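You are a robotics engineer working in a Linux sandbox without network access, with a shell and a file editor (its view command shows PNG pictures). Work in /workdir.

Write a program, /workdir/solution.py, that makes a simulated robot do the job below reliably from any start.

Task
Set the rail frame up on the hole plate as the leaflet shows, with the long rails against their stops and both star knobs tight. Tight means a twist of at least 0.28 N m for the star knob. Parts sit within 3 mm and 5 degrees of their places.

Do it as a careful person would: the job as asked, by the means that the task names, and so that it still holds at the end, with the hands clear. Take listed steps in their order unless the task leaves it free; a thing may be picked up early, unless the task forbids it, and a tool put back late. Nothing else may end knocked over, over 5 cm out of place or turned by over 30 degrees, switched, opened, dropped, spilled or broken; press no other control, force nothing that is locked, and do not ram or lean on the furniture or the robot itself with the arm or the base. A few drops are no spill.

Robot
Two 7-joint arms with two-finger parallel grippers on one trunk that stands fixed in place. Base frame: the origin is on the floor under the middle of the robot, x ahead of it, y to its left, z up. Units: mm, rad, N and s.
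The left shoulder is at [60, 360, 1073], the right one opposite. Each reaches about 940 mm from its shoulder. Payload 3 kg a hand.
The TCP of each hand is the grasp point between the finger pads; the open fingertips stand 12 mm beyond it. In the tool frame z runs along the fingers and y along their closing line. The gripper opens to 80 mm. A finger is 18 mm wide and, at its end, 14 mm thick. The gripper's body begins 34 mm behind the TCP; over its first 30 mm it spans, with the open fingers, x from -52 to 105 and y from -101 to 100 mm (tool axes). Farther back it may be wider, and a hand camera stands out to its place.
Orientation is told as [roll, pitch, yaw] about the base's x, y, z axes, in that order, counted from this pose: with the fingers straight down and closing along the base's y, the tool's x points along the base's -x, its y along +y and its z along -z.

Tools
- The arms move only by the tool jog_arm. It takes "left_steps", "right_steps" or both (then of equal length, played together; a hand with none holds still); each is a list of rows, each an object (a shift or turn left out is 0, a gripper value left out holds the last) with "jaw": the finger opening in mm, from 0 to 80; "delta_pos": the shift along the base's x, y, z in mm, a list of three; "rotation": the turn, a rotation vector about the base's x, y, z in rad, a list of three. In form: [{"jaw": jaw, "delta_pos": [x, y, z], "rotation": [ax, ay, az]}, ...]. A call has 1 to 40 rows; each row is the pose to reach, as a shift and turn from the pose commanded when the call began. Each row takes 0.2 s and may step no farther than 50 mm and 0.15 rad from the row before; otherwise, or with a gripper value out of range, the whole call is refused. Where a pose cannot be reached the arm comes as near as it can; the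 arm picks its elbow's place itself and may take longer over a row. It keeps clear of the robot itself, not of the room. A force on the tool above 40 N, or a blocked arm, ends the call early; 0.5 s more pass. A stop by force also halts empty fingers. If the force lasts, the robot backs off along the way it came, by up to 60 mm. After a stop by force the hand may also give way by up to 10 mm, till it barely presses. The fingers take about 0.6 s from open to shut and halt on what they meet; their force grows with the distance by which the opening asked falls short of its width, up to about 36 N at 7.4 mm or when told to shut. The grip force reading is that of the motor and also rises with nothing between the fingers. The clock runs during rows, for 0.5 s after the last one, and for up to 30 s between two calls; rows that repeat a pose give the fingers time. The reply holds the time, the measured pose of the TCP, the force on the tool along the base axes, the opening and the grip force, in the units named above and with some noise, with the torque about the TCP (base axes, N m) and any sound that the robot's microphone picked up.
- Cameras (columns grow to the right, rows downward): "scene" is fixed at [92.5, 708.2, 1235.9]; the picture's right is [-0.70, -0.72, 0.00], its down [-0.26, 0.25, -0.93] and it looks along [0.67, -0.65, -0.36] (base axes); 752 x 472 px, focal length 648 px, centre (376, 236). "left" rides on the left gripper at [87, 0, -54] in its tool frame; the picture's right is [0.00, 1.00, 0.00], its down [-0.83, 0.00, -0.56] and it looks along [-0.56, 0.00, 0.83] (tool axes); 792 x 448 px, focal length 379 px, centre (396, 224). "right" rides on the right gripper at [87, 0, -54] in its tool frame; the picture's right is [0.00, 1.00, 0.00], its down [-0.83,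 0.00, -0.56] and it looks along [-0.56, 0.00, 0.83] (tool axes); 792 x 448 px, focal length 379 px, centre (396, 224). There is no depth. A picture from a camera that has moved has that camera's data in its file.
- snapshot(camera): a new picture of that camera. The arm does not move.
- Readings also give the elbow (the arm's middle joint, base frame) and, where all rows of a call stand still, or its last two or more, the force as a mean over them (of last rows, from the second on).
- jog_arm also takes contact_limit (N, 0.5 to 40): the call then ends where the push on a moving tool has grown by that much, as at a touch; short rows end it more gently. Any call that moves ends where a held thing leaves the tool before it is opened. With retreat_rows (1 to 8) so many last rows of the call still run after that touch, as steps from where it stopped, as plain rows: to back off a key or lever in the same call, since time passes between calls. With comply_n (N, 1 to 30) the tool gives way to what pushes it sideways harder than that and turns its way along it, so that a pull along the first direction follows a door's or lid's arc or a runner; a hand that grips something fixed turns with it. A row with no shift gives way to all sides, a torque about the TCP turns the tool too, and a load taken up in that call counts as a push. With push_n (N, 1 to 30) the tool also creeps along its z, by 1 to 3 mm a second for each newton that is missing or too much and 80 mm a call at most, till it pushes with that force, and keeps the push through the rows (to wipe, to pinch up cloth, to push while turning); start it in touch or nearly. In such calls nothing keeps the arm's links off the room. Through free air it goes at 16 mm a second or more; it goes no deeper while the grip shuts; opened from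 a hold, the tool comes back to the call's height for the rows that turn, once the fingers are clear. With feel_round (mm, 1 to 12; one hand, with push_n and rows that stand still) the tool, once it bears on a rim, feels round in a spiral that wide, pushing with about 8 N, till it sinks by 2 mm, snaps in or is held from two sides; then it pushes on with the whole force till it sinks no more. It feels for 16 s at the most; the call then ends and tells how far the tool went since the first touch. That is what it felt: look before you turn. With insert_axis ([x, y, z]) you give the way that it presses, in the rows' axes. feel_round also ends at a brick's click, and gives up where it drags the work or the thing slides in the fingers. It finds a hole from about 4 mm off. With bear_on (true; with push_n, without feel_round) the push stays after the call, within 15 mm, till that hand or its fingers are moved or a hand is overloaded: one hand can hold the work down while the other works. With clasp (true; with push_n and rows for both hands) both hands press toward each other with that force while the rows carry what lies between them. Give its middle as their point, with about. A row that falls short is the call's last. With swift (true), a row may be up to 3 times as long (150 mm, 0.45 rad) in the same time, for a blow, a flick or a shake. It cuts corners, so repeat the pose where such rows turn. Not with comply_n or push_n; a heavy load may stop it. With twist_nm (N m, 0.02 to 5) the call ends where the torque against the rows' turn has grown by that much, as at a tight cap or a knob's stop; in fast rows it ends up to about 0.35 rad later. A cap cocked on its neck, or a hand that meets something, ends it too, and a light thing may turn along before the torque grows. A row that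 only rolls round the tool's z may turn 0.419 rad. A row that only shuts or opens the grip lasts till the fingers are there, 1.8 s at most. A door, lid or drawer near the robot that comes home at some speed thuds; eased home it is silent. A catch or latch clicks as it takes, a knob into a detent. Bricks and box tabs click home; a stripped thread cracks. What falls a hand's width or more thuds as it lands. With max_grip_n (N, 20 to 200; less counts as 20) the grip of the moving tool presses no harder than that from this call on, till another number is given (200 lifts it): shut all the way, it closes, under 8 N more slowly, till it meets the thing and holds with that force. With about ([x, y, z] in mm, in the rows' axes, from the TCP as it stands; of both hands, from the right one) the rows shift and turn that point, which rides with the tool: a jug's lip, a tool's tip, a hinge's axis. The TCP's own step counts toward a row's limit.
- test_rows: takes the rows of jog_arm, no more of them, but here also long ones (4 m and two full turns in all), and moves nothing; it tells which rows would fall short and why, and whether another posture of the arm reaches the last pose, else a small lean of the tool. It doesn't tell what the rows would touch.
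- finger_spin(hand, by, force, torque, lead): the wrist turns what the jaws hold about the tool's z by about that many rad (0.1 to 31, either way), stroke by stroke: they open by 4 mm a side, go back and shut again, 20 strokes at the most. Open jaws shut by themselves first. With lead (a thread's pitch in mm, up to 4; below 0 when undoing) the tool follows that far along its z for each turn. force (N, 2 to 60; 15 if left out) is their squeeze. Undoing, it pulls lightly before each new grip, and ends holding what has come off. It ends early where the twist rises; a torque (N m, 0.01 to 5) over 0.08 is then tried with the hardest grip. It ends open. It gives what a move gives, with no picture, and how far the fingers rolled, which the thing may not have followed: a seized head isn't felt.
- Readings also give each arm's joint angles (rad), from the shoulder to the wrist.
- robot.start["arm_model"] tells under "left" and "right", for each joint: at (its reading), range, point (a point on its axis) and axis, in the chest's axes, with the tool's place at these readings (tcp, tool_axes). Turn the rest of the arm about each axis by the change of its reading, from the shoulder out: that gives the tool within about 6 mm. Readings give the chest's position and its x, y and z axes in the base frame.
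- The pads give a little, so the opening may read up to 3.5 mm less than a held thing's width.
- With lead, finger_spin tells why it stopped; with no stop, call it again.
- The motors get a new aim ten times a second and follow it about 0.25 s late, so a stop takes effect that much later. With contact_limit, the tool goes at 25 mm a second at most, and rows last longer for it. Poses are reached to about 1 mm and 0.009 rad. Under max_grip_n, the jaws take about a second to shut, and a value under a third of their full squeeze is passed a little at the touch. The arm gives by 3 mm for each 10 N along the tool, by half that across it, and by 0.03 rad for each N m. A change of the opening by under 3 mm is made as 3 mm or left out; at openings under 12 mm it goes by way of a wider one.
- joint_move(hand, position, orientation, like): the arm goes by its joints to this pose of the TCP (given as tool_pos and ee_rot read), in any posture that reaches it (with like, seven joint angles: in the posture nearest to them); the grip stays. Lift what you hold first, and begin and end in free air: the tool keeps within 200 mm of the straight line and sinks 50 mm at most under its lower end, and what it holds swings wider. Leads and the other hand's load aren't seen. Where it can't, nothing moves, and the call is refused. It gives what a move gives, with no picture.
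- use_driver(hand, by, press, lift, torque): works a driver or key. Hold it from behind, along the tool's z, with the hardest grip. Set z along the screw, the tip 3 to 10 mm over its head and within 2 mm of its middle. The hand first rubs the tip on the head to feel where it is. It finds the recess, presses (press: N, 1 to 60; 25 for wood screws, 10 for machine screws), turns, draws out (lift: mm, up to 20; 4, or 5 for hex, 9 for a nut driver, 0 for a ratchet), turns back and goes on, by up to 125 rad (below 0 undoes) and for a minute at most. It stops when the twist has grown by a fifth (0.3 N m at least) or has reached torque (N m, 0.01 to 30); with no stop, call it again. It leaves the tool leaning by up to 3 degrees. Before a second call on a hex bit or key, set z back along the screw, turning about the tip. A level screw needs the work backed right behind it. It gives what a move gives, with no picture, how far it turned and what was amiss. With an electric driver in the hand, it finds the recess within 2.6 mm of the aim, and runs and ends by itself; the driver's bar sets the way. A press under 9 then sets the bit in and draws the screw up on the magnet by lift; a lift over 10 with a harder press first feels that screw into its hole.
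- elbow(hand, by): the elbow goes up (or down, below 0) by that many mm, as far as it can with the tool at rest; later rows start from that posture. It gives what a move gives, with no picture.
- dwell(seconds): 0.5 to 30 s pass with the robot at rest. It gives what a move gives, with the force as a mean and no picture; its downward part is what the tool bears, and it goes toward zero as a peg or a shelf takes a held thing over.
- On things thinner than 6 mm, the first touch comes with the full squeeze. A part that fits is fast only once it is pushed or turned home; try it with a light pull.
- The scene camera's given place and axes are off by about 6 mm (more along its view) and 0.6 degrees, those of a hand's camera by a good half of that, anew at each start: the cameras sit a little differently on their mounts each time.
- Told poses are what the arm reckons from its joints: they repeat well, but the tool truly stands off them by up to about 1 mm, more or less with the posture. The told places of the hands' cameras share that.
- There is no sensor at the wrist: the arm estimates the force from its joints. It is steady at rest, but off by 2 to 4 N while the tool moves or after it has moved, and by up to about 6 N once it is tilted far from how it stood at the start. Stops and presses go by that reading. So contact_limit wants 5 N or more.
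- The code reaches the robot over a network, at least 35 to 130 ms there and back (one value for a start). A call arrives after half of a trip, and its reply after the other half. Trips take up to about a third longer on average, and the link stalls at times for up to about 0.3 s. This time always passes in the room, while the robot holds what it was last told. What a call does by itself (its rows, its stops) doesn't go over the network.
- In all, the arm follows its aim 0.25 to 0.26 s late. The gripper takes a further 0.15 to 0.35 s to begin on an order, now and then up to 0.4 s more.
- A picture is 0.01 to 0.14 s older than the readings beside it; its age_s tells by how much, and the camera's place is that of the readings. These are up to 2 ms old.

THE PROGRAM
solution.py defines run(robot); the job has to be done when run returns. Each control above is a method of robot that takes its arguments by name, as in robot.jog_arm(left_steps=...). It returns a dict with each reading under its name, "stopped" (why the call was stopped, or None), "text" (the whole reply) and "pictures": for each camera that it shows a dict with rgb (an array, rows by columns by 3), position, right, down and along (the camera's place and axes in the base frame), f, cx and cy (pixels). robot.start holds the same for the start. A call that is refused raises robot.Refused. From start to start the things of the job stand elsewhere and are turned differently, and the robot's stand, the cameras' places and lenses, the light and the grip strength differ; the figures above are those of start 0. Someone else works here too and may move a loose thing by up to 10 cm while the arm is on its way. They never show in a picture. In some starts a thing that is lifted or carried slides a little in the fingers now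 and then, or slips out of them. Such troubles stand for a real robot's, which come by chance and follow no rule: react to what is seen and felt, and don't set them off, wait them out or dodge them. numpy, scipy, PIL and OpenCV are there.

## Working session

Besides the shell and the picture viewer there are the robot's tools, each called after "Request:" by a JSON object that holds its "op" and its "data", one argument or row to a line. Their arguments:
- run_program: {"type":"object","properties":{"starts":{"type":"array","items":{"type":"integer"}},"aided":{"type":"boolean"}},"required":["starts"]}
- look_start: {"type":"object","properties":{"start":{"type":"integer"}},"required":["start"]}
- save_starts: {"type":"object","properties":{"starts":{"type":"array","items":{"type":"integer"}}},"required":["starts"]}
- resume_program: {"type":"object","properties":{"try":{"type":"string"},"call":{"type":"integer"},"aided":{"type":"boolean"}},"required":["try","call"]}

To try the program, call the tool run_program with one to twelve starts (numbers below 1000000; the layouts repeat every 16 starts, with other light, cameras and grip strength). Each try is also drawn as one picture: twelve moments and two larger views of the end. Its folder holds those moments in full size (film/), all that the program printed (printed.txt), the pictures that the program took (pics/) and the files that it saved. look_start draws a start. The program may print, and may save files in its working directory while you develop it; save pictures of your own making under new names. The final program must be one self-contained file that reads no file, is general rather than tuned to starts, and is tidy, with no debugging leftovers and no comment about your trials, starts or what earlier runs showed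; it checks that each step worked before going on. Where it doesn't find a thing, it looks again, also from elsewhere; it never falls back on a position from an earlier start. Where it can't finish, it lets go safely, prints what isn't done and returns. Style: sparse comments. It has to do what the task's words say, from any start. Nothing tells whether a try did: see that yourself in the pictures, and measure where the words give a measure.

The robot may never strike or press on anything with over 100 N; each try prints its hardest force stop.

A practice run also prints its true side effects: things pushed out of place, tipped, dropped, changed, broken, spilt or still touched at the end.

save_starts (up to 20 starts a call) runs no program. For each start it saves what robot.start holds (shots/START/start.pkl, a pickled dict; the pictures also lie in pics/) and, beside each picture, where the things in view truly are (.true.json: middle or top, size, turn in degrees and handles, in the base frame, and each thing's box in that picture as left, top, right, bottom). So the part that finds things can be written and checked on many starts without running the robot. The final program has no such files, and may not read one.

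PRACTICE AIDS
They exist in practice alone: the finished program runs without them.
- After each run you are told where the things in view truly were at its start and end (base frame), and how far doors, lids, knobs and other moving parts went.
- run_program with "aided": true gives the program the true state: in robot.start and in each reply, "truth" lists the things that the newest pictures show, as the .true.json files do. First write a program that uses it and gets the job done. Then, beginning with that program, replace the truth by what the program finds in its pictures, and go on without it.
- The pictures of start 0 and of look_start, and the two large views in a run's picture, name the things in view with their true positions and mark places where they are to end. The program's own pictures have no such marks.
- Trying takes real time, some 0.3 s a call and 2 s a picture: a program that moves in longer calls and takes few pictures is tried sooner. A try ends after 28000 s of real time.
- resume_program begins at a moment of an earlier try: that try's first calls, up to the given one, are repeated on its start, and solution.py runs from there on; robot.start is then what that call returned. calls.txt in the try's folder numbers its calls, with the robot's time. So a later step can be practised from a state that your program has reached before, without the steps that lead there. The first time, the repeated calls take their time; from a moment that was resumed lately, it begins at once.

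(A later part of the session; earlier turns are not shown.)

```bash
cd /workdir && cat src/f_hand.py src/g_plan.py src/h_cell.py
```

```text
# ---------------------------------------------------------------- the hands

HAND_BOXES = [([-21, -102, -100], [21, 102, -34]), ([-53, -23, -85], [-20, 23, -39]),
              ([70, -24, -85], [106, 24, -42]), ([20, -12, -100], [80, 12, -60]),
              ([-55, -55, -260], [55, 55, -90])]
CRUISE = 135.0


def clearance(tool, jaw, cloud, floor=TABLE):
    """The least gap between a hand at this pose and the table or a cloud of points."""
    low, high = np.array(finger_boxes(jaw) + HAND_BOXES, np.float32).transpose(1, 0, 2)
    middle, half = (low + high) / 2, (high - low) / 2
    gap = (apply(tool, middle)[:, 2] - half @ np.abs(tool[2, :3])).min() - floor
    local = apply(inverse(tool), cloud).astype(np.float32)
    for m, h in zip(middle, half):
        gap = (np.abs(local - m) - h).max(1).min(initial=gap)
    return gap


def hand_cloud(tool, jaw):
    fingers = [box_points(*box, 4.0) for box in finger_boxes(jaw)]
    return apply(tool, np.vstack(fingers + [box_points(*box, 13.0) for box in HAND_BOXES]))


class Hand:
    def __init__(self, robot, name):
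        self.robot, self.name = robot, name
        self.side = 1 if name == 'left' else -1
        self.plate = np.eye(4)
        self.mount = np.zeros(6)
        self.bias = np.zeros(3)
        self.reply = robot.start
        self.part = self.grip = self.width = self.source = None

    def read(self, key):
        return self.reply[f'{self.name}_{key}']

    @property
    def tool(self):
        R = Rotation.from_euler('xyz', self.read('ee_rot')).as_matrix() @ FINGERS_DOWN
        return inverse(self.plate) @ pose(np.array(self.read('tool_pos')) - self.bias, R)

    @property
    def shoulder(self):
        return apply(inverse(self.plate), [60.0, 360.0 * self.side, 1073.0])

    def look(self):
        raw = self.robot.snapshot(camera=self.name)['pictures'][self.name]
        picture = Picture(raw, self.read('opening'), self.mount, self.plate)
        self.bias = self.bias + 0.3 * self.plate[:3, :3] @ (self.tool[:3, 3] - picture.tool[:3, 3])
        return picture

    def wrist(self, T):
        """How far the wrist is from the shoulder at a pose, and about how far its last joint is turned."""
        z = T[:3, 2]
        out = T[:3, 3] - 207 * z - self.shoulder
        radial = out - (out @ z) * z
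        stretch = np.hypot(np.linalg.norm(radial) - 88, out @ z)
        roll = self.side * np.arctan2(radial @ T[:3, 1], -radial @ T[:3, 0])
        return stretch, 0.85 + wrap(roll - 0.85)

    def reaches(self, T):
        stretch, roll = self.wrist(T)
        return stretch < 713 and -2.05 < roll < 3.8

    def within_reach(self, T):
        """A pose in free air, drawn toward the shoulder as far as the arm needs."""
        beyond = max(0.0, self.wrist(T)[0] - 712) * (T[2, 3] > CRUISE - 5)
        return shifted(T, 1.2 * beyond * unit((self.shoulder - T[:3, 3]) * [1, 1, 0]))

    def unwound(self, T):
        """A pose as place, yaw and lean, the yaw counted the way that the last joint allows."""
        z = T[:3, 2]
        swing = np.cross(-UP, z)
        swing = unit(swing) * np.arctan2(np.linalg.norm(swing), -z[2])
        yaw = heading(turn(*-swing) @ T[:3, :3] @ FINGERS_DOWN)
        out = T[:3, 3] - self.shoulder
        about = np.arctan2(out[1], out[0]) - self.side * self.wrist(T)[1]
        yaw = about + wrap(yaw - about)
        return np.r_[T[:3, 3], yaw, (turn(z=-yaw) @ swing)[:2]]

    def call(self, control, **arguments):
        self.reply = getattr(self.robot, control)(**arguments)
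        log_call(self, control, arguments)  #D
        stopped = self.reply['stopped']
        if self.part and (self.read('opening') < 8 or 'left the tool' in (stopped or '')):
            part, self.part = self.part, None
            part.lose(self.tool)
            raise Setback(f'the {part.shape.name} slipped out of the fingers')
        return stopped

    def play(self, rows, **options):
        return self.call('jog_arm', **{f'{self.name}_steps': rows}, **options)

    def move(self, *poses, step=45.0, jaw=None, **options):
        """Goes through the poses in straight lines; returns why it stopped short, if it did."""
        start = self.tool
        stations = [self.unwound(T) for T in (start, *poses)]
        rows = []
        for a, b in zip(stations, stations[1:]):
            angle = abs(b[3] - a[3]) + np.linalg.norm(b[4:] - a[4:])
            way = np.linalg.norm(b[:3] - a[:3])
            count = int(max(way / step, angle / 0.125, (way + 140 * angle) / 45)) + 1
            shares = np.arange(1, count + 1) / count
            if count > 2 and step > 10:
                shares = np.r_[0.5, np.arange(1.5, count), count] / count
            for share in shares:
                x = a + share * (b - a)
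                rows.append(self.within_reach(pose(x[:3], turn(z=x[3]) @ turn(x[4], x[5]) @ FINGERS_DOWN)))
        rows.append(rows[-1])
        to_base = self.plate[:3, :3]
        while rows:
            batch, rows = rows[:40], rows[40:]
            steps = [{'delta_pos': (to_base @ (T[:3, 3] - start[:3, 3])).tolist(),
                      'rotation': (to_base @ rotvec(T[:3, :3] @ start[:3, :3].T)).tolist(),
                      **({} if jaw is None else {'jaw': float(jaw)})} for T in batch]
            stopped = self.play(steps, **options)
            start = batch[-1]
            if stopped or self.miss(start) > 10 or askew(self.tool, start) > 0.1:
                return stopped or 'out of reach'
        return None

    def miss(self, T):
        return np.linalg.norm(self.tool[:3, 3] - T[:3, 3])

    def settle(self, T, within=0.6):
        for _ in range(3):
            self.move(T, step=10)
            if apart(self.tool, T) < within and askew(self.tool, T) < 0.008:
                break

    def travel(self, T, jaw=None):
        """Goes to a pose by way of a height that clears everything on the table."""
        T = self.within_reach(T)
        for _ in range(2):
            here = self.tool
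            near = apart(here, T) < 12 and askew(here, T) < 0.15
            way = [] if near else [raised(P, CRUISE - P[2, 3]) for P in (here, T) if P[2, 3] < CRUISE - 5]
            if way and here[2, 3] < CRUISE - 5 and jaw is not None:
                self.move(way.pop(0))
            stopped = self.move(*way, T, jaw=jaw)
            if not stopped and self.miss(T) < 4:
                return
            if stopped not in (None, 'out of reach'):
                break
        raise Setback(f'the {self.name} hand did not get where it was sent')

    def feel_to(self, T, step=5.0, force=9.0):
        """Moves gently till it is there or touches something; returns how far it is from the pose."""
        for _ in range(3):
            before = self.miss(T)
            if not self.move(T, step=step, contact_limit=force) or not 1.5 < self.miss(T) < before - 1.5:
                break
        return self.miss(T)

    def set_jaw(self, jaw):
        self.play([{'jaw': float(jaw)}] * 2)
        return self.read('opening')

    def park(self):
        T = pose([-310, 490 * self.side, 260], aim(self.side * -0.9, 0.1))
        if self.miss(T) > 20:
            self.travel(T)


# ---------------------------------------------------------------- grips

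class Grip:
    """A way to hold a part: `tool` is the tool's pose in the part's frame."""

    def __init__(self, width, height, tilt, along=0.0, roll=0.0, yaw=0.0, back=0.0, cost=0.0):
        self.width, self.cost, self.jaw, self.square = width, cost, width + 11, not roll
        self.tool = drawn_back(pose([along, 0, height], turn(x=roll) @ aim(yaw, tilt)), back)


def graded(**choices):
    """Every mix of the choices, each given best first, at a cost that grows with its rank."""
    choices = {key: np.atleast_1d(values) for key, values in choices.items()}
    ranks = itertools.product(*(range(len(values)) for values in choices.values()))
    return [Grip(cost=0.4 * sum(rank), **{key: choices[key][i] for key, i in zip(choices, rank)}) for rank in ranks]


GRIPS = {
    PIN: graded(width=25, height=[48, 52], tilt=[0.42, 0.3, 0.58]),
    POST: graded(width=22, height=58, tilt=[0.42, 0.3, 0.58]),
    WASHER: graded(width=30, height=[9, 12, 15], tilt=[0.3, 0.15, 0.45, 0]),
    KNOB: graded(width=41.5, height=[29, 33], tilt=[0.0, 0.2, 0.4], yaw=np.pi / 2),
    BAR: graded(width=25, height=[14, 17], tilt=[0.3, 0.4, 0.15]),
    SHORT_RAIL: graded(width=40, height=[28, 32], tilt=[0.36, 0.25, 0.48], along=[-12, -22, -32, 12, 25],
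                       roll=[0, 0.1, -0.1, 0.2, -0.2]),
    LONG_RAIL: graded(width=40, height=[28, 31], tilt=[0.2, 0.46, 0.56], along=[0, 10, -10, 20, -20]),
}

# A fallen part is taken so that its usual grip stays free for the other hand.
QUARTER = np.pi / 2
SIDEWAYS = [sign * tilt for tilt in (1.57, 1.3, 1.85, 1.05, 2.1, 2.6, 2.9) for sign in (-1, 1)]
FALLEN_GRIPS = {
    PIN: graded(width=15.7, height=8, tilt=SIDEWAYS, back=[3, 6]) + graded(width=25, height=26, tilt=SIDEWAYS, back=4),
    POST: graded(width=15.7, height=8, tilt=SIDEWAYS, back=[3, 6]) + graded(width=26, height=24, tilt=SIDEWAYS, back=4),
    KNOB: graded(width=22, height=[6, 3], tilt=SIDEWAYS, back=[2, 5]),
    SHORT_RAIL: graded(width=30, height=15, tilt=[0.2, 0.4], along=38, roll=[QUARTER, -QUARTER], back=8),
    LONG_RAIL: graded(width=30, height=15, tilt=[0.2, 0.4], along=[55, -75], roll=[QUARTER, -QUARTER], back=8),
}
END_GRIPS = {shape: graded(width=shape.height, height=shape.height / 2, tilt=0, roll=[QUARTER, -QUARTER], back=[4, 7])
             for shape in (PIN, POST, KNOB)}


def spins(shape, grip):
    """The turns about its own axis that leave a part feeling the same to the fingers."""
    step = np.pi if isinstance(shape, Block) else shape.period / 2 if grip.width > 40 and shape.period else 0.16
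    return np.arange(0, 2 * np.pi - 0.01, step)


def pose_cost(hand, tool, jaw, cloud):
    if tool[2, 2] > -0.5 or not hand.reaches(tool):
        return np.inf
    gap = min(clearance(tool, jaw, cloud), clearance(raised(tool, 22), jaw, cloud) + 1)
    stretch, roll = hand.wrist(tool)
    awkward = 0.25 * abs(roll - 2.8) + 5 * max(0, roll - 3.55) + 0.05 * max(0, stretch - 695) + 2 * abs(tool[2, 1])
    return np.inf if gap < 0.5 else awkward + 0.3 * max(0, 4.5 - gap) ** 2


def best_tool(hand, where, shape, grip, cloud):
    """The cheapest of the like poses in which a hand can hold a part, with its cost."""
    options = (spun(where, angle) @ grip.tool for angle in spins(shape, grip))
    return min(((pose_cost(hand, T, grip.jaw, cloud), T) for T in options), key=lambda option: option[0])


def meeting(giver, taker, cloud):
    """How one hand can pass its part to the other: (giver's tool, taker's tool, taker's grip), or None."""
    shape, held = giver.part.shape, inverse(giver.grip)
    body = hand_cloud(held, giver.width + 11)
    best, least = None, np.inf
    for grip in (grip for grip in GRIPS[shape] if grip.square):
        for angle in spins(shape, grip)[::1 if shape.period else 2]:
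            tool = spun(np.eye(4), angle) @ grip.tool
            gap = min(clearance(drawn_back(tool, way), grip.jaw, body, floor=-np.inf) for way in (0, 20))
            cost = grip.cost + 0.3 * max(0, 6 - gap) ** 2 - 3 * held[:3, 2] @ tool[:3, 2]
            if gap < 1 or cost > least:
                continue
            down, across = unit(held[:3, 2] + tool[:3, 2]), giver.side * unit(tool[:3, 2] - held[:3, 2])
            for yaw in (0, 0.35, -0.35, 0.7, -0.7):
                R = turn(z=yaw) @ turn(y=-0.2) @ np.array([np.cross(down, across), across, -down])
                tools = {giver: pose([-70, 0, 175], R) @ held, taker: pose([-70, 0, 175], R) @ tool}
                total = cost + abs(yaw) + sum(0.3 * (hand.wrist(T)[1] - 0.85) ** 2 for hand, T in tools.items())
                if total < least and all(hand.reaches(T) and clearance(T, 60, cloud) > 10 for hand, T in tools.items()):
                    best, least = (*tools.values(), grip), total
    return best


# ---------------------------------------------------------------- knowing where things are

KIT = {LONG_RAIL: 2, SHORT_RAIL: 2, BAR: 2, WASHER: 2, PIN: 6, POST: 1, KNOB: 2, RACK: 1}
STORED_AT = {PIN: TABLE + 6, POST: TABLE + 6, BAR: TABLE + 10, WASHER: TABLE + 10}
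STUDS = [pose([0, 75, 0]), pose([0, -75, 0])]


class Bench:
    """The two hands, and what they have seen and felt of the things on the table."""

    def __init__(self, robot):
        self.robot = robot  #D
        self.left, self.right = Hand(robot, 'left'), Hand(robot, 'right')
        self.parts = [Part(shape) for shape, count in KIT.items() for _ in range(count)]
        self.fixtures = [Part(PLATE, pose(TABLE * UP))] + [Part(STUD, T) for T in STUDS]
        self.leaflet = self.felt = np.zeros((0, 3))

    def other(self, hand):
        return self.left if hand is self.right else self.right

    def hands_by(self, y):
        return (self.left, self.right) if y > 0 else (self.right, self.left)

    def known(self, but=None):
        return [part for part in self.fixtures + self.parts if part.pose is not None and part is not but]

    def cloud(self, T, part):
        """Points on everything near a pose, with a part reckoned to be at that pose."""
        clouds = [apply(other.pose, other.shape.cloud) for other in self.known(but=part)]
        points = np.vstack(clouds + [self.leaflet, self.felt])
        near = np.linalg.norm(points[:, :2] - T[:2, 3], axis=1) < max(170, part.shape.length / 2 + 50)
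        return np.vstack([points[near], apply(T, part.shape.cloud)])

    def covers(self, T, part):
        """The things that may hide a part at T from above."""
        return [other for other in self.known(but=part) if other.shape not in (PLATE, RACK)
                and apart(other.pose, T) < (other.shape.length + part.shape.length) / 2 + 25
                and other.pose[2, 3] + other.shape.height > T[2, 3] + 3]

    def overlaps(self, shape, T):
        """Whether a part at T would be inside the table or another thing."""
        inside = np.clip(shape.skin[:, 2], shape.skin[:, 2].min() + 3, shape.height - 3)
        points = apply(T, np.c_[shape.skin[:, :2], inside])
        for part in self.known():
            if part.shape is shape and apart(part.pose, T) < 0.7 * shape.width:
                return True
            if part.shape is not STUD and not (shape is RACK and part.shape in PEGS):
                if np.mean(part.shape.depth(apply(inverse(part.pose), points)) > 2) > 0.2:
                    return True
        return apply(T, shape.cloud)[:, 2].min() < TABLE - 5

    def room(self, part, T):
        """The gap that a part would leave at T to the other things that reach its height."""
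        around, own = np.split(self.cloud(T, part), [-len(part.shape.cloud)])
        level = own[:, 2].min() + (21 if part.shape in PEGS and lean(T) < 0.3 else 1)
        axes = unit(T[:2, np.argsort(np.abs(T[2, :3]))[:2]].T).T
        around, own = around[around[:, 2] > level, :2] @ axes, own[:, :2] @ axes
        return np.maximum(own.min(0) - around, around - own.max(0)).max(1).min(initial=50)

    def find_plate(self):
        left, right = self.left, self.right
        left.move(pose([470, 470, 1030], aim(np.pi, 0)))
        for x, y, z in ((560, -110, 1060), (600, -20, 1100), (520, -200, 1080), (620, 60, 1060)):
            right.move(pose([x, y, z], aim(np.pi, 0)))
            plate = find_plate(right.look())
            if plate is not None:
                left.plate, right.plate = plate, plate
                return
        raise Trouble('the hole plate was not found')

    def calibrate(self, hand):
        side, pictures = hand.side, []
        views = ((-90, 190, np.pi, 0), (-60, 135, np.pi - 0.7, -0.15), (-60, 150, 1.6, 0),
                 (-20, 160, 0.6, 0.15), (0, 160, -0.2, 0.45), (10, 110, -0.2, 0.35))
        for y in (110, 70):
            for x, z, yaw, tilt in views:
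                hand.move(pose([x, side * y, z], aim(side * yaw, tilt)))
                pictures.append(hand.look())
            mount, plate, miss = calibrate(pictures, np.eye(4))
            if miss < 0.5:
                hand.mount, hand.plate = mount, hand.plate @ plate
                note('CAL', hand.name, mount.round(5).tolist(), hand.plate[:3, 3].round(2).tolist(), round(heading(hand.plate), 5), round(miss, 2))  #D
                return
        raise Trouble(f'the {hand.name} camera could not be calibrated on the plate')

    def overview(self, x, y, height=190, tilt=0.5, hand=None):
        """A picture from above a point of the table, by the nearer hand unless one is given."""
        hand = hand or self.hands_by(y)[0]
        self.other(hand).park()
        hand.travel(pose([min(x - 30, 90), y, height], aim(0, tilt)), jaw=80)
        return hand.look()

    def spot(self, picture, but=None):
        """Gives the parts whose places are not known yet those that a picture shows."""
        for shape in KIT:
            missing = [part for part in self.parts if part.shape is shape is not but
                       and part.pose is None and part.lost is None]
            rests = [pose(STORED_AT.get(shape, TABLE) * UP)]
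            for T, score in sightings(picture, shape, rests, resting()) if missing else ():
                if shape is RACK and sum(part.shape in PEGS and apart(part.pose, T) < 85 for part in self.known()) < 5:
                    continue
                if missing and score > 0.45 and convincing(shape, score) and not self.overlaps(shape, T):
                    missing.pop().pose = T
                    note('spot', shape.name, T[:3, 3], round(score, 2))  #D

    def survey(self):
        self.find_plate()
        for hand in (self.right, self.left):
            self.other(hand).park()
            self.calibrate(hand)
            for y in (-30, 60, -120) if hand is self.right else ():
                board = find_leaflet(self.overview(40, y, tilt=0.8, hand=hand))
                if board is not None:
                    self.leaflet = board
                    note('leaflet', board[0], board[-28])  #D
                    break
            for x, y in ((60, 350), (-80, 350), (-170, 190)):
                self.spot(self.overview(x, y * hand.side))
        for x, y in ((-150, 470), (0, 470), (0, 230), (-170, 0), (0, -230), (0, -470), (-150, -470)):
            if any(part.pose is None for part in self.parts):
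                self.spot(self.overview(x, y))

    def refind(self, picture, part):
        """Measures a part anew; false if the picture does not show it where it was."""
        T, score = locate([picture], part.shape, part.pose, resting(), self.covers(part.pose, part))
        found = convincing(part.shape, score) and coloured_right(picture, part.shape, T)
        note('refind', part.shape.name, T[:3, 3], T[:3, 3] - part.pose[:3, 3], round(score, 2), found)  #D
        if score < 0.55: overlay(picture, part.shape, T, 'refind')  #D
        if found:
            part.pose = T
        return found

    def suspects(self, picture, shape):
        """Where a picture may show a part: first as it is stored, then in any way that it can fall."""
        stored = [pose(STORED_AT.get(shape, TABLE) * UP)]
        fallen = [raised(rest, level) for rest in shape.rests() for level in (TABLE + 2, 0, 30)]
        for rests, spread, least in ((stored, resting(), 0.55), (stored + fallen, resting(20.0, 5.0, 0.1), 0.33)):
            for T, score in sightings(picture, shape, rests, spread):
                middle = apply(T, shape.height / 2 * UP)
                sight = middle + np.linspace(-0.5, 0.5, 80)[:, None] * (picture.eye - middle)
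                twin = any(part.shape is shape and shape.depth(apply(inverse(part.pose), sight)).max() > 0
                           for part in self.known())
                if score > least and not twin and not self.overlaps(shape, raised(T, 4)):
                    yield T

    def examine(self, picture, part, guess):
        """Looks at a suspect from two more sides; the part gets that place if the pictures agree."""
        shape, (x, y, _) = part.shape, apply(guess, part.shape.height / 2 * UP)
        hand = self.hands_by(y)[0]
        pictures = [picture] + [self.overview(x, y + aside, CRUISE, hand=hand) for aside in (-60, 60)]
        T, score = triangulate(pictures, shape, guess, self.covers(guess, part))
        note('examine', shape.name, guess[:3, 3], '->', T[:3, 3], 'axis', T[:3, 2], round(score, 2), [coloured_right(p, shape, T) for p in pictures], self.overlaps(shape, T))  #D
        [overlay(p, shape, T, 'examine') for p in pictures]  #D
        if convincing(shape, score) and coloured_right(pictures[1], shape, T) and not self.overlaps(shape, T):
            part.pose, part.lost = T, None
        return part.pose is not None

    def search(self, part, near):
        """Looks for a part, first round the place where it was, then all over the table."""
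        part.lose(near)
        places = itertools.product((70, -50, -170), (-470, -310, -150, 0, 150, 310, 470))
        tried = []
        for x, y in [near[:2, 3], *sorted(places, key=lambda xy: np.linalg.norm(xy - near[:2, 3]))]:
            picture = self.overview(x, y)
            for other in self.parts:
                if other.pose is not None and other.place is None and in_view(picture, other.shape, other.pose) > 0.95:
                    if not self.refind(picture, other):
                        other.pose = None
            self.spot(picture, but=part.shape)
            fresh = (T for T in self.suspects(picture, part.shape)
                     if all(apart(T, before) > 12 or abs(lean(T) - lean(before)) > 0.5 for before in tried))
            for T in itertools.islice(fresh, 3):
                if self.examine(picture, part, T):
                    return self.spot(picture)
                tried.append(T)
        raise Trouble(f'the {part.shape.name} was not found')
```

```bash
cd /workdir && cat src/i_job.py src/z_run.py
```

```text
# ---------------------------------------------------------------- moving a part

# Shifts along the pads, for a part that does not go in where it was seen to fit.
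PROBES = (0, 0, 1.3, -1.3, 2.6, -2.6)


class Fitter(Bench):
    """Takes single parts from where they lie to where they belong."""

    def plan(self, part, start, place, grips):
        """How to take a part to a place in one grip: (hand, grip, tool at the start, tool at the place)."""
        here, there = self.cloud(start, part), self.cloud(place, part)
        for hand in self.hands_by(start[1, 3]):
            best, least = None, np.inf
            for grip in sorted(grips, key=lambda grip: grip.cost):
                if grip.cost >= least:
                    break
                cost, take = best_tool(hand, start, part.shape, grip, here)
                if grip.cost + cost < least:
                    more, put = best_tool(hand, place, part.shape, grip, there)
                    if grip.cost + cost + more < least:
                        best, least = (hand, grip, take, put), grip.cost + cost + more
            if best:
                return best
        return None

    def close_on(self, hand, part, grip, tool):
        """Shuts the fingers; true if they then hold something as wide as the part."""
        if abs(hand.set_jaw(0) - grip.width + 1) > 2.6:
            hand.set_jaw(grip.jaw)
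            return False
        hand.grip = shifted(inverse(tool) @ part.pose, (inverse(hand.tool) @ tool)[:3, 3] * [1, 0, 1])
        hand.part, hand.width, hand.source, part.pose = part, grip.width, part.pose, None
        return True

    def grasp(self, hand, part, grip, tool):
        """Closes the fingers on a part; false if it is not as it was thought to be."""
        self.other(hand).park()
        before = part.pose
        hand.travel(raised(tool, 42), jaw=grip.jaw)
        if not self.refind(hand.look(), part):
            self.search(part, before)
            return False
        if apart(before, part.pose) > 4 or askew(before, part.pose) > 0.12:
            return False
        tool = part.pose @ inverse(before) @ tool
        hand.settle(raised(tool, 20), within=1.0)
        if hand.feel_to(tool) > 2.5:
            tips = lattice(0, np.array([-1, 1]) * (grip.jaw / 2 + 7), 12)
            self.felt = np.vstack([self.felt, apply(hand.tool, tips)])
        elif self.close_on(hand, part, grip, tool):
            return True
        hand.move(raised(tool, 42), step=20)
        self.search(part, part.pose)
        return False

    def lift(self, part, plan):
        hand, grip, take, _ = plan
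        if self.grasp(hand, part, grip, take):
            self.felt = self.felt[:0]
            hand.move(raised(hand.tool, 27), step=9)
        return bool(hand.part)

    def fetch(self, part, place, upright=False):
        """Takes a part up in a grip that suits its place; returns the hand and its pose at that place."""
        grips = [grip for grip in GRIPS[part.shape] if grip.square and (not upright or grip.tool[2, 2] < -0.999)]
        for _ in range(10):
            if part.fallen:
                self.stand_up(part)
                continue
            plan = self.plan(part, part.pose, place, grips)
            if plan and self.lift(part, plan):
                return plan[0], plan[3]
            if not plan and not self.relay(part, GRIPS[part.shape], lambda T: self.plan(part, T, place, grips)):
                self.nudge(part, lambda T: self.plan(part, T, place, grips))
        raise Setback(f'the {part.shape.name} could not be taken')

    def free_spots(self, part, rest=np.eye(4)):
        """Places where a part may be set down for a while, standing or lying as in `rest`."""
        if part.shape in PEGS and lean(rest) < 0.3:
            spots = [pose([x, y, -20]) for x in (-100, -50) for y in (-25, 25)]
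        else:
            levels = [(-182, y, TABLE) for y in (-10, -70, 50, -130, 110)] + [(-70, 0, 0)] * int(part.shape.length < 100)
            yaws = [QUARTER] if part.shape.length > 100 else [0, QUARTER]
            spots = [pose(level, turn(z=yaw)) @ rest for level in levels for yaw in yaws]
        return [T for T in spots if self.room(part, T) > 5]

    def relay(self, part, grips, suits, rest=np.eye(4)):
        """Moves a part to a spot that suits the next grip; false if there is no way to one."""
        for spot in self.free_spots(part, rest):
            plan = apart(spot, part.pose) > 5 and self.plan(part, part.pose, spot, grips)
            if plan and suits(spot):
                if self.lift(part, plan):
                    self.set_down(plan[0], spot, plan[3])
                return True
        return False

    def nudge(self, part, suits):
        """Hooks a part with the fingertips' edge and draws it out from beside whatever hems it in."""
        shape, before = part.shape, part.pose
        around = self.cloud(before, part)[:-len(shape.cloud)]
        for way, side, hand, flip in itertools.product((20, 32, 45), (1, -1), self.hands_by(before[1, 3]), (1, -1)):
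            shift = -side * way * before[:3, 1]
            edge = pose([0, side * (shape.width / 2 + 2.5), shape.height - 3.5], aim(flip * side * QUARTER, flip * 0.35))
            tool, end = before @ edge @ pose([9 * flip, 0, -12]), shifted(before, shift)
            if hand.reaches(tool) and clearance(raised(tool, 4), 0, around) > 0 and self.room(part, end) > 1 and suits(end):
                self.other(hand).park()
                hand.travel(raised(tool, 42), jaw=0)
                if self.refind(hand.look(), part) and apart(before, part.pose) < 3:
                    tool = part.pose @ inverse(before) @ tool
                    hand.settle(raised(tool, 10))
                    hand.feel_to(tool, step=2, force=6)
                    hand.feel_to(shifted(hand.tool, shift), step=4, force=12)
                    hand.move(raised(hand.tool, 20), step=10)
                return self.search(part, end)
        self.felt = self.felt[:0]
        part.lose(before)
        raise Setback(f'there is no way to grip the {shape.name}')

    def stand_up(self, part):
        """Rights a fallen part: one hand takes it as it lies and passes it to the other."""
        shape = part.shape
        grips = [grip for grip in FALLEN_GRIPS[shape] if clearance(grip.tool, grip.width + 1, shape.cloud, -np.inf) > 0]
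        plan = self.plan(part, part.pose, part.pose, grips)
        if plan is None:
            if not self.relay(part, END_GRIPS.get(shape, []), lambda T: self.plan(part, T, T, grips), shape.rests()[1]):
                self.felt = self.felt[:0]
                part.lose(part.pose)
                raise Setback(f'there is no way to grip the fallen {shape.name}')
        elif self.lift(part, plan):
            giver, taker = plan[0], self.other(plan[0])
            giver.move(raised(giver.tool, CRUISE - giver.tool[2, 3]))
            giver.grip = held_at(giver.look(), shape, giver.grip)
            self.hand_over(giver, taker, part)
            self.put_aside(taker)

    def hand_over(self, giver, taker, part):
        plan = meeting(giver, taker, self.cloud(pose([-70, 0, TABLE]), part))
        if plan is None:
            raise Setback(f'the {part.shape.name} cannot be passed from hand to hand')
        given, tool, grip = plan
        note('meeting', given[:3, 3], given[:3, 2], tool[:3, 3], tool[:3, 2], giver.wrist(given), taker.wrist(tool))  #D
        giver.travel(given)
        tool = giver.tool @ inverse(given) @ tool
        taker.travel(drawn_back(tool, 130), jaw=grip.jaw)
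        taker.move(drawn_back(tool, 30), step=25)
        part.pose = giver.tool @ giver.grip
        overlay(taker.look(), part.shape, part.pose, 'meet')  #D
        passed = taker.feel_to(tool) < 2.5 and self.close_on(taker, part, grip, tool)
        empty, part.pose, taker.source = giver if passed else taker, None, None
        empty.part = None
        empty.set_jaw(empty.read('opening') + 11 * passed)
        empty.move(drawn_back(empty.tool, 30), step=8)
        empty.move(drawn_back(empty.tool, 100))
        empty.park()
        if not passed:
            raise Setback(f'the other hand did not get hold of the {part.shape.name}')

    def aimed(self, hand, place):
        """The tool's pose that puts the held part on a place, by a fresh look at both."""
        picture = hand.look()
        hand.grip = held_at(picture, hand.part.shape, hand.grip)
        offset = plate_offset(picture)
        note('plate offset', offset)  #D
        return shifted(turned_like(place, hand.tool @ hand.grip, hand.part.shape), offset) @ inverse(hand.grip)

    def thread_on(self, hand, place, put, entry):
        """Lowers the held part into a hole or slot, or over a stud, that it meets `entry` above its place."""
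        hand.travel(raised(put, entry + 12))
        for probe in PROBES:
            tool = self.aimed(hand, place)
            first = shifted(tool, probe * unit(np.cross(tool[:3, 1], UP)))
            hand.settle(raised(first, entry + 4))
            if hand.feel_to(raised(first, entry - 6), step=2.0) < 2.5 and hand.feel_to(first, step=3.5) < 3:
                return
            hand.move(raised(tool, entry + 12), step=8)
        raise Setback(f'the {hand.part.shape.name} does not go into its place')

    def let_go(self, hand):
        part, hand.part = hand.part, None
        part.pose = hand.tool @ hand.grip
        hand.set_jaw(hand.width + 11)
        hand.move(raised(hand.tool, 42), step=15)

    def set_down(self, hand, spot, put):
        part = hand.part
        if part.shape in PEGS and lean(spot) < 0.3:
            self.thread_on(hand, spot, put, 20)
        else:
            hand.travel(raised(put, 25))
            hand.feel_to(self.aimed(hand, spot), step=3.5, force=7)
        self.let_go(hand)
        part.pose = turned_like(spot, part.pose, part.shape)
        if not self.refind(hand.look(), part):
            self.search(part, spot)

    def put_aside(self, hand):
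        """Sets what a hand holds down on a free spot, or else where it came from."""
        part, grip = hand.part, Grip(hand.width, 0, 0)
        grip.tool = inverse(hand.grip)
        for spot in self.free_spots(part) + [hand.source] * (hand.source is not None):
            cost, put = best_tool(hand, raised(spot, 3), part.shape, grip, self.cloud(raised(spot, 3), part))
            if cost < np.inf:
                return self.set_down(hand, spot, raised(put, -3))
        raise Trouble(f'there is no room to set the {part.shape.name} down')

    def measure(self, picture, part, place, rise=2.0):
        """How far a part is seen to be off its place: a shift and a turn, endless if it is not seen there."""
        shape = part.shape
        guess = turned_like(place, part.pose, shape)
        T, score = locate([picture], shape, guess, resting(1.5, rise), self.covers(place, part))
        shift, twist = T[:3, 3] - place[:3, 3] - plate_offset(picture), wrap(heading(T) - heading(guess))
        note('sits', shape.name, shift, round(1000 * twist), round(score, 2))  #D
        overlay(picture, shape, T, 'sits')  #D
        if not convincing(shape, score):
            return np.full(3, np.inf), np.inf
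        part.pose = shifted(spun(guess, twist), shift * (np.abs(shift) > 1.5))
        return shift, twist * isinstance(shape, Block)

    def sits(self, picture, part, place):
        shift, twist = self.measure(picture, part, place)
        return np.abs(shift).max() < 2.2 and abs(twist) < 0.07

    def bring(self, part, place, entry):
        """Sets a part on a place and makes sure, by a second look if need be, that it sits there."""
        hand, put = self.fetch(part, place)
        self.thread_on(hand, place, put, entry)
        self.let_go(hand)
        if not self.sits(hand.look(), part, place):
            if not self.sits(self.overview(*place[:2, 3], CRUISE, hand=hand), part, place):
                part.lose(place)
                raise Setback(f'the {part.shape.name} does not sit on its place')


# ---------------------------------------------------------------- the job

PIN_HOLES = ((100, 125), (-100, -125), (-100, 125), (50, 175), (-50, 175), (100, -125))
RAIL_X, END_STOP, KNOB_SEAT = 67.5, 162.5, 50.0


def rail_at(x, y, skew=0.0, roll=0.0):
    """A long rail's pose on the plate with its left end at (x, y), that end swung away by `skew`."""
    return pose([x, y, 0], turn(z=QUARTER - skew) @ turn(x=roll)) @ pose([-LONG_RAIL.length / 2, 0, 0])


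class Job(Fitter):
    def steps(self):
        sides = list(zip(('left', 'right'), STUDS))
        steps = [('finding the parts', self.survey)]
        steps += [(f'stop pin {n}', self.set_part, PIN, pose([*xy, -20])) for n, xy in enumerate(PIN_HOLES, 1)]
        steps += [('earth post', self.set_part, POST, pose([0, -175, -20]))]
        steps += [(f'{side} short rail', self.set_part, SHORT_RAIL, stud) for side, stud in sides]
        steps += [('far long rail', self.set_far_rail), ('near long rail', self.set_near_rail),
                  ('long rails against their stops', self.seat_rails)]
        steps += [(f'{side} clamp bar', self.set_part, BAR, raised(stud, 30)) for side, stud in sides]
        steps += [(f'{side} washer', self.set_part, WASHER, raised(stud, 42)) for side, stud in sides]
        steps += [('long rails still against their stops', self.check_rails)]
        steps += [(f'{side} star knob', self.set_knob, stud) for side, stud in sides]
        return steps + [('the last check', self.inspect)]

    def persist(self, step, *arguments):
        for _ in range(6):
            try:
                for hand in (self.left, self.right):
                    if hand.part:
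                        self.put_aside(hand)
                return step(*arguments)
            except Setback as setback:
                print(f'Setback: {setback}.')
                note('SETBACK', setback)  #D
        raise Trouble('it failed six times')

    def loose(self, shape, axis=0):
        """The next part of a kind: one that went missing, else the nearest or the rightmost."""
        parts = [part for part in self.parts if part.shape is shape and part.place is None]
        for part in parts:
            if part.lost is not None:
                self.search(part, part.lost)
                return part
        if all(part.pose is None for part in parts):
            self.search(parts[0], np.eye(4))
        return min((part for part in parts if part.pose is not None), key=lambda part: part.pose[axis, 3])

    def placed(self, shape):
        return [part for part in self.parts if part.shape is shape and part.place is not None]

    def set_part(self, shape, place):
        part = self.loose(shape)
        self.bring(part, place, 20 if shape in PEGS else STUD.height - place[2, 3])
        part.place = place

    def set_far_rail(self):
        """The far slot's middle is out of reach, so the rail is laid into the slot's right end and slid on."""
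        part = self.loose(LONG_RAIL, axis=1)
        if abs(part.pose[0, 3] - RAIL_X) > 6 or abs(part.pose[2, 3]) > 3 or lean(part.pose) > 0.05:
            self.bring(part, rail_at(75.9, 8, 0.067), 38)
        self.slide(part, RAIL_X)
        part.place = rail_at(RAIL_X, END_STOP)

    def slide(self, part, x):
        """Takes a long rail by its right end and steers it past short rail and side pin to the end pin.

        Its inner edge is kept up, so that it does not catch in the plate's holes.
        """
        hand, grip, out = self.right, Grip(40, 28, 0.46, along=-151), np.sign(x)
        part.pose = turned_like(part.pose, rail_at(0, 0), LONG_RAIL)
        end = part.pose[1, 3] + LONG_RAIL.length / 2
        if not self.grasp(hand, part, grip, part.pose @ grip.tool):
            raise Setback('the long rail could not be gripped at its end')
        for aside, y, skew in ((3.5, 70, 0.02), (-1.0, 105, -0.002), (-0.5, 156, 0)):
            for roll in (0.025, 0.05, 0.08) if y > end else ():
                way = raised(rail_at(x + out * aside, y, out * skew, out * roll), 0.3 + 20 * roll) @ inverse(hand.grip)
                if hand.feel_to(way) < 3:
                    break
                hand.move(shifted(way, [0, hand.tool[1, 3] - way[1, 3] - 18, 0]), step=4)
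        hand.move(shifted(hand.tool, [0, 10, 0]), step=1.0, contact_limit=8)
        self.let_go(hand)
        note('end at', part.pose[:3, 3])  #D
        part.pose = pose([*part.pose[:2, 3], 0], turn(z=heading(part.pose)))
        if part.pose[1, 3] + LONG_RAIL.length / 2 < END_STOP - 6:
            raise Setback('the long rail stuck on its way')

    def set_near_rail(self):
        part, place = self.loose(LONG_RAIL), rail_at(-RAIL_X - 0.6, END_STOP - 15)
        hand, put = self.fetch(part, place)
        self.thread_on(hand, place, put, 38)
        hand.move(shifted(hand.tool, [0.3, 8, 0.6]), step=4)
        hand.move(shifted(hand.tool, [0, 12, 0]), step=1.0, contact_limit=8)
        self.let_go(hand)
        note('end at', part.pose[:3, 3])  #D
        part.place = rail_at(-RAIL_X, END_STOP)

    def rail_gaps(self):
        """How far each long rail is from its side pins, at the worse one, and from its end pin."""
        pictures, gaps = [self.overview(0, -10, 150)], {}
        for part in self.placed(LONG_RAIL):
            shift, twist = self.measure(pictures[0], part, part.place)
            if twist == np.inf:
                shift, twist = self.measure(self.overview(-30, -60, 190), part, part.place)
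            if twist == np.inf or abs(shift[2]) > 3:
                raise Setback('a long rail is not seen in its slot')
            gaps[part] = abs(shift[0]) + 125 * abs(twist), -shift[1]
        return gaps

    def push(self, start, way, jaw):
        """Sets the fingers down beside a rail and presses it slowly that way, till it gives no more."""
        hand = self.right
        hand.travel(raised(start, 25), jaw=jaw)
        if hand.feel_to(start) < 3:
            hand.move(shifted(start, way), step=0.6, contact_limit=10)
            hand.move(start, step=3)

    def seat_rails(self):
        for part, (_, short) in self.rail_gaps().items():
            x = part.place[0, 3]
            if short > 8:
                self.slide(part, x)
            self.push(pose([x, -186, 32], aim(0, 0.2)), [0, 14, 0], jaw=0)
        for part in self.placed(LONG_RAIL):
            self.push(pose([0, -25, 26], aim(-QUARTER, 0)), [7 * np.sign(part.place[0, 3]), 0, 0], jaw=60)
        if np.max(list(self.rail_gaps().values())) > 1.3:
            raise Setback('a long rail is not against its stops')

    def check_rails(self):
        if np.max(list(self.rail_gaps().values())) > 1.0:
            self.seat_rails()

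    def set_knob(self, stud):
        part = next((part for part in self.placed(KNOB) if apart(part.place, stud) < 1), None) or self.start_knob(stud)
        hand = self.hands_by(stud[1, 3])[0]
        self.other(hand).park()
        for _ in range(9):
            self.straddle(hand, part)
            if self.spin(hand) and part.pose[2, 3] < KNOB_SEAT + 4:
                break
        self.straddle(hand, part)
        for _ in range(14):
            if self.firm_stroke(hand, part) < 0.08:
                hand.move(raised(hand.tool, 42), step=15)
                if abs(part.pose[2, 3] - KNOB_SEAT) < 2:
                    return
                break
        raise Setback('the star knob is not tight on its washer')

    def start_knob(self, stud):
        part, place = self.loose(KNOB), raised(stud, STUD.height)
        hand, put = self.fetch(part, place, upright=True)
        hand.travel(raised(put, 12))
        tool = self.aimed(hand, place)
        if lean(tool) < np.pi - 0.05:
            raise Setback('the star knob is cocked in the fingers')
        hand.settle(raised(tool, 3))
        hand.move(raised(tool, -7), step=1, contact_limit=6)
        note('knob base', (hand.tool @ hand.grip)[:3, 3])  #D
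        hand.part, part.pose, part.place = None, hand.tool @ hand.grip, raised(stud, KNOB_SEAT)
        self.spin(hand)
        return part

    def spin(self, hand):
        return hand.call('finger_spin', hand=hand.name, by=14, force=20, torque=0.5, lead=1.5)

    def straddle(self, hand, part):
        """Measures how far down and round a knob is, and sets the open fingers to its lobes."""
        stud = raised(part.place, -KNOB_SEAT)
        if apart(hand.tool, stud) > 5:
            hand.travel(pose([*stud[:2, 3], CRUISE], aim(hand.side * QUARTER, 0)), jaw=62)
        for _ in range(2):
            picture = hand.look()
            guesses = [raised(spun(stud, heading(part.pose)), z) for z in (50, 54, 58, 62)]
            T, score = max((locate([picture], KNOB, T, resting(0.6, 3.0)) for T in guesses), key=lambda found: found[1])
            note('knob', T[:3, 3], round(heading(T), 3), round(score, 2), plate_offset(picture))  #D
            overlay(picture, KNOB, T, 'knob')  #D
            if score > 0.4:
                break
            hand.move(spun(raised(hand.tool, 15), 0.4), step=15, jaw=62)
        else:
            part.lose(stud)
            raise Setback('the star knob is not on its stud')
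        part.pose = raised(spun(stud, heading(T)), T[2, 3])
        tools = [spun(part.pose, angle) @ GRIPS[KNOB][0].tool for angle in spins(KNOB, GRIPS[KNOB][0])]
        tool = min(tools, key=lambda T: abs(hand.wrist(T)[1] - 0.85))
        hand.move(pose(hand.tool[:3, 3], tool[:3, :3]))
        if hand.feel_to(tool, step=4) > 2.5:
            raise Setback('the fingers do not get round the star knob')

    def firm_stroke(self, hand, part):
        """Turns a knob with the hardest grip; returns how far it is seen to have followed."""
        before = heading(part.pose)
        hand.play([{'jaw': 0.0}] * 2, max_grip_n=200)
        hand.play([{'rotation': [0, 0, -0.04 * row]} for row in range(1, 16)])
        note('   twist', hand.read('moment'))  #D
        hand.set_jaw(62)
        self.straddle(hand, part)
        return (before - heading(part.pose) + 0.15) % KNOB.period - 0.15

    def inspect(self):
        """Looks once more at everything that can be seen, from up to three sides."""
        doubtful = [part for shape in (PIN, POST, LONG_RAIL, BAR, KNOB) for part in self.placed(shape)]
        for x, y in ((0, -100), (0, 100), (-70, 10), (60, -40)):
            if doubtful:
                picture = self.overview(x, y, 170)
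                doubtful = [part for part in doubtful if not self.sits(picture, part, part.place)]
        if doubtful:
            raise Trouble('not seen in place: ' + ', '.join(part.shape.name for part in doubtful))

    def stand_down(self):
        """Leaves both hands empty and clear of the work."""
        for hand in (self.left, self.right):
            for action in (self.put_aside, self.lower_and_open, Hand.park):
                if hand.part or action is Hand.park:
                    try:
                        action(hand)
                    except (Trouble, hand.robot.Refused) as trouble:
                        print(f'While clearing away: {trouble}.')

    def lower_and_open(self, hand):
        hand.feel_to(raised(hand.tool, TABLE - hand.tool[2, 3]))
        self.let_go(hand)


def run(robot):
    job = Job(robot)
    steps = job.steps()
    try:
        while steps:
            note('STEP', steps[0][0], round(max(job.right.reply['clock'], job.left.reply['clock'])))  #D
            job.persist(*steps[0][1:])
            save_state(job, '%02d' % (len(job.steps()) - len(steps)))  #D
            steps.pop(0)
        print('The rail frame is set up, and both star knobs are tight.')
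    except (Trouble, robot.Refused) as trouble:
        print(f'Stopped: {trouble}. Not done: {", ".join(step[0] for step in steps)}.')
    job.stand_down()
```

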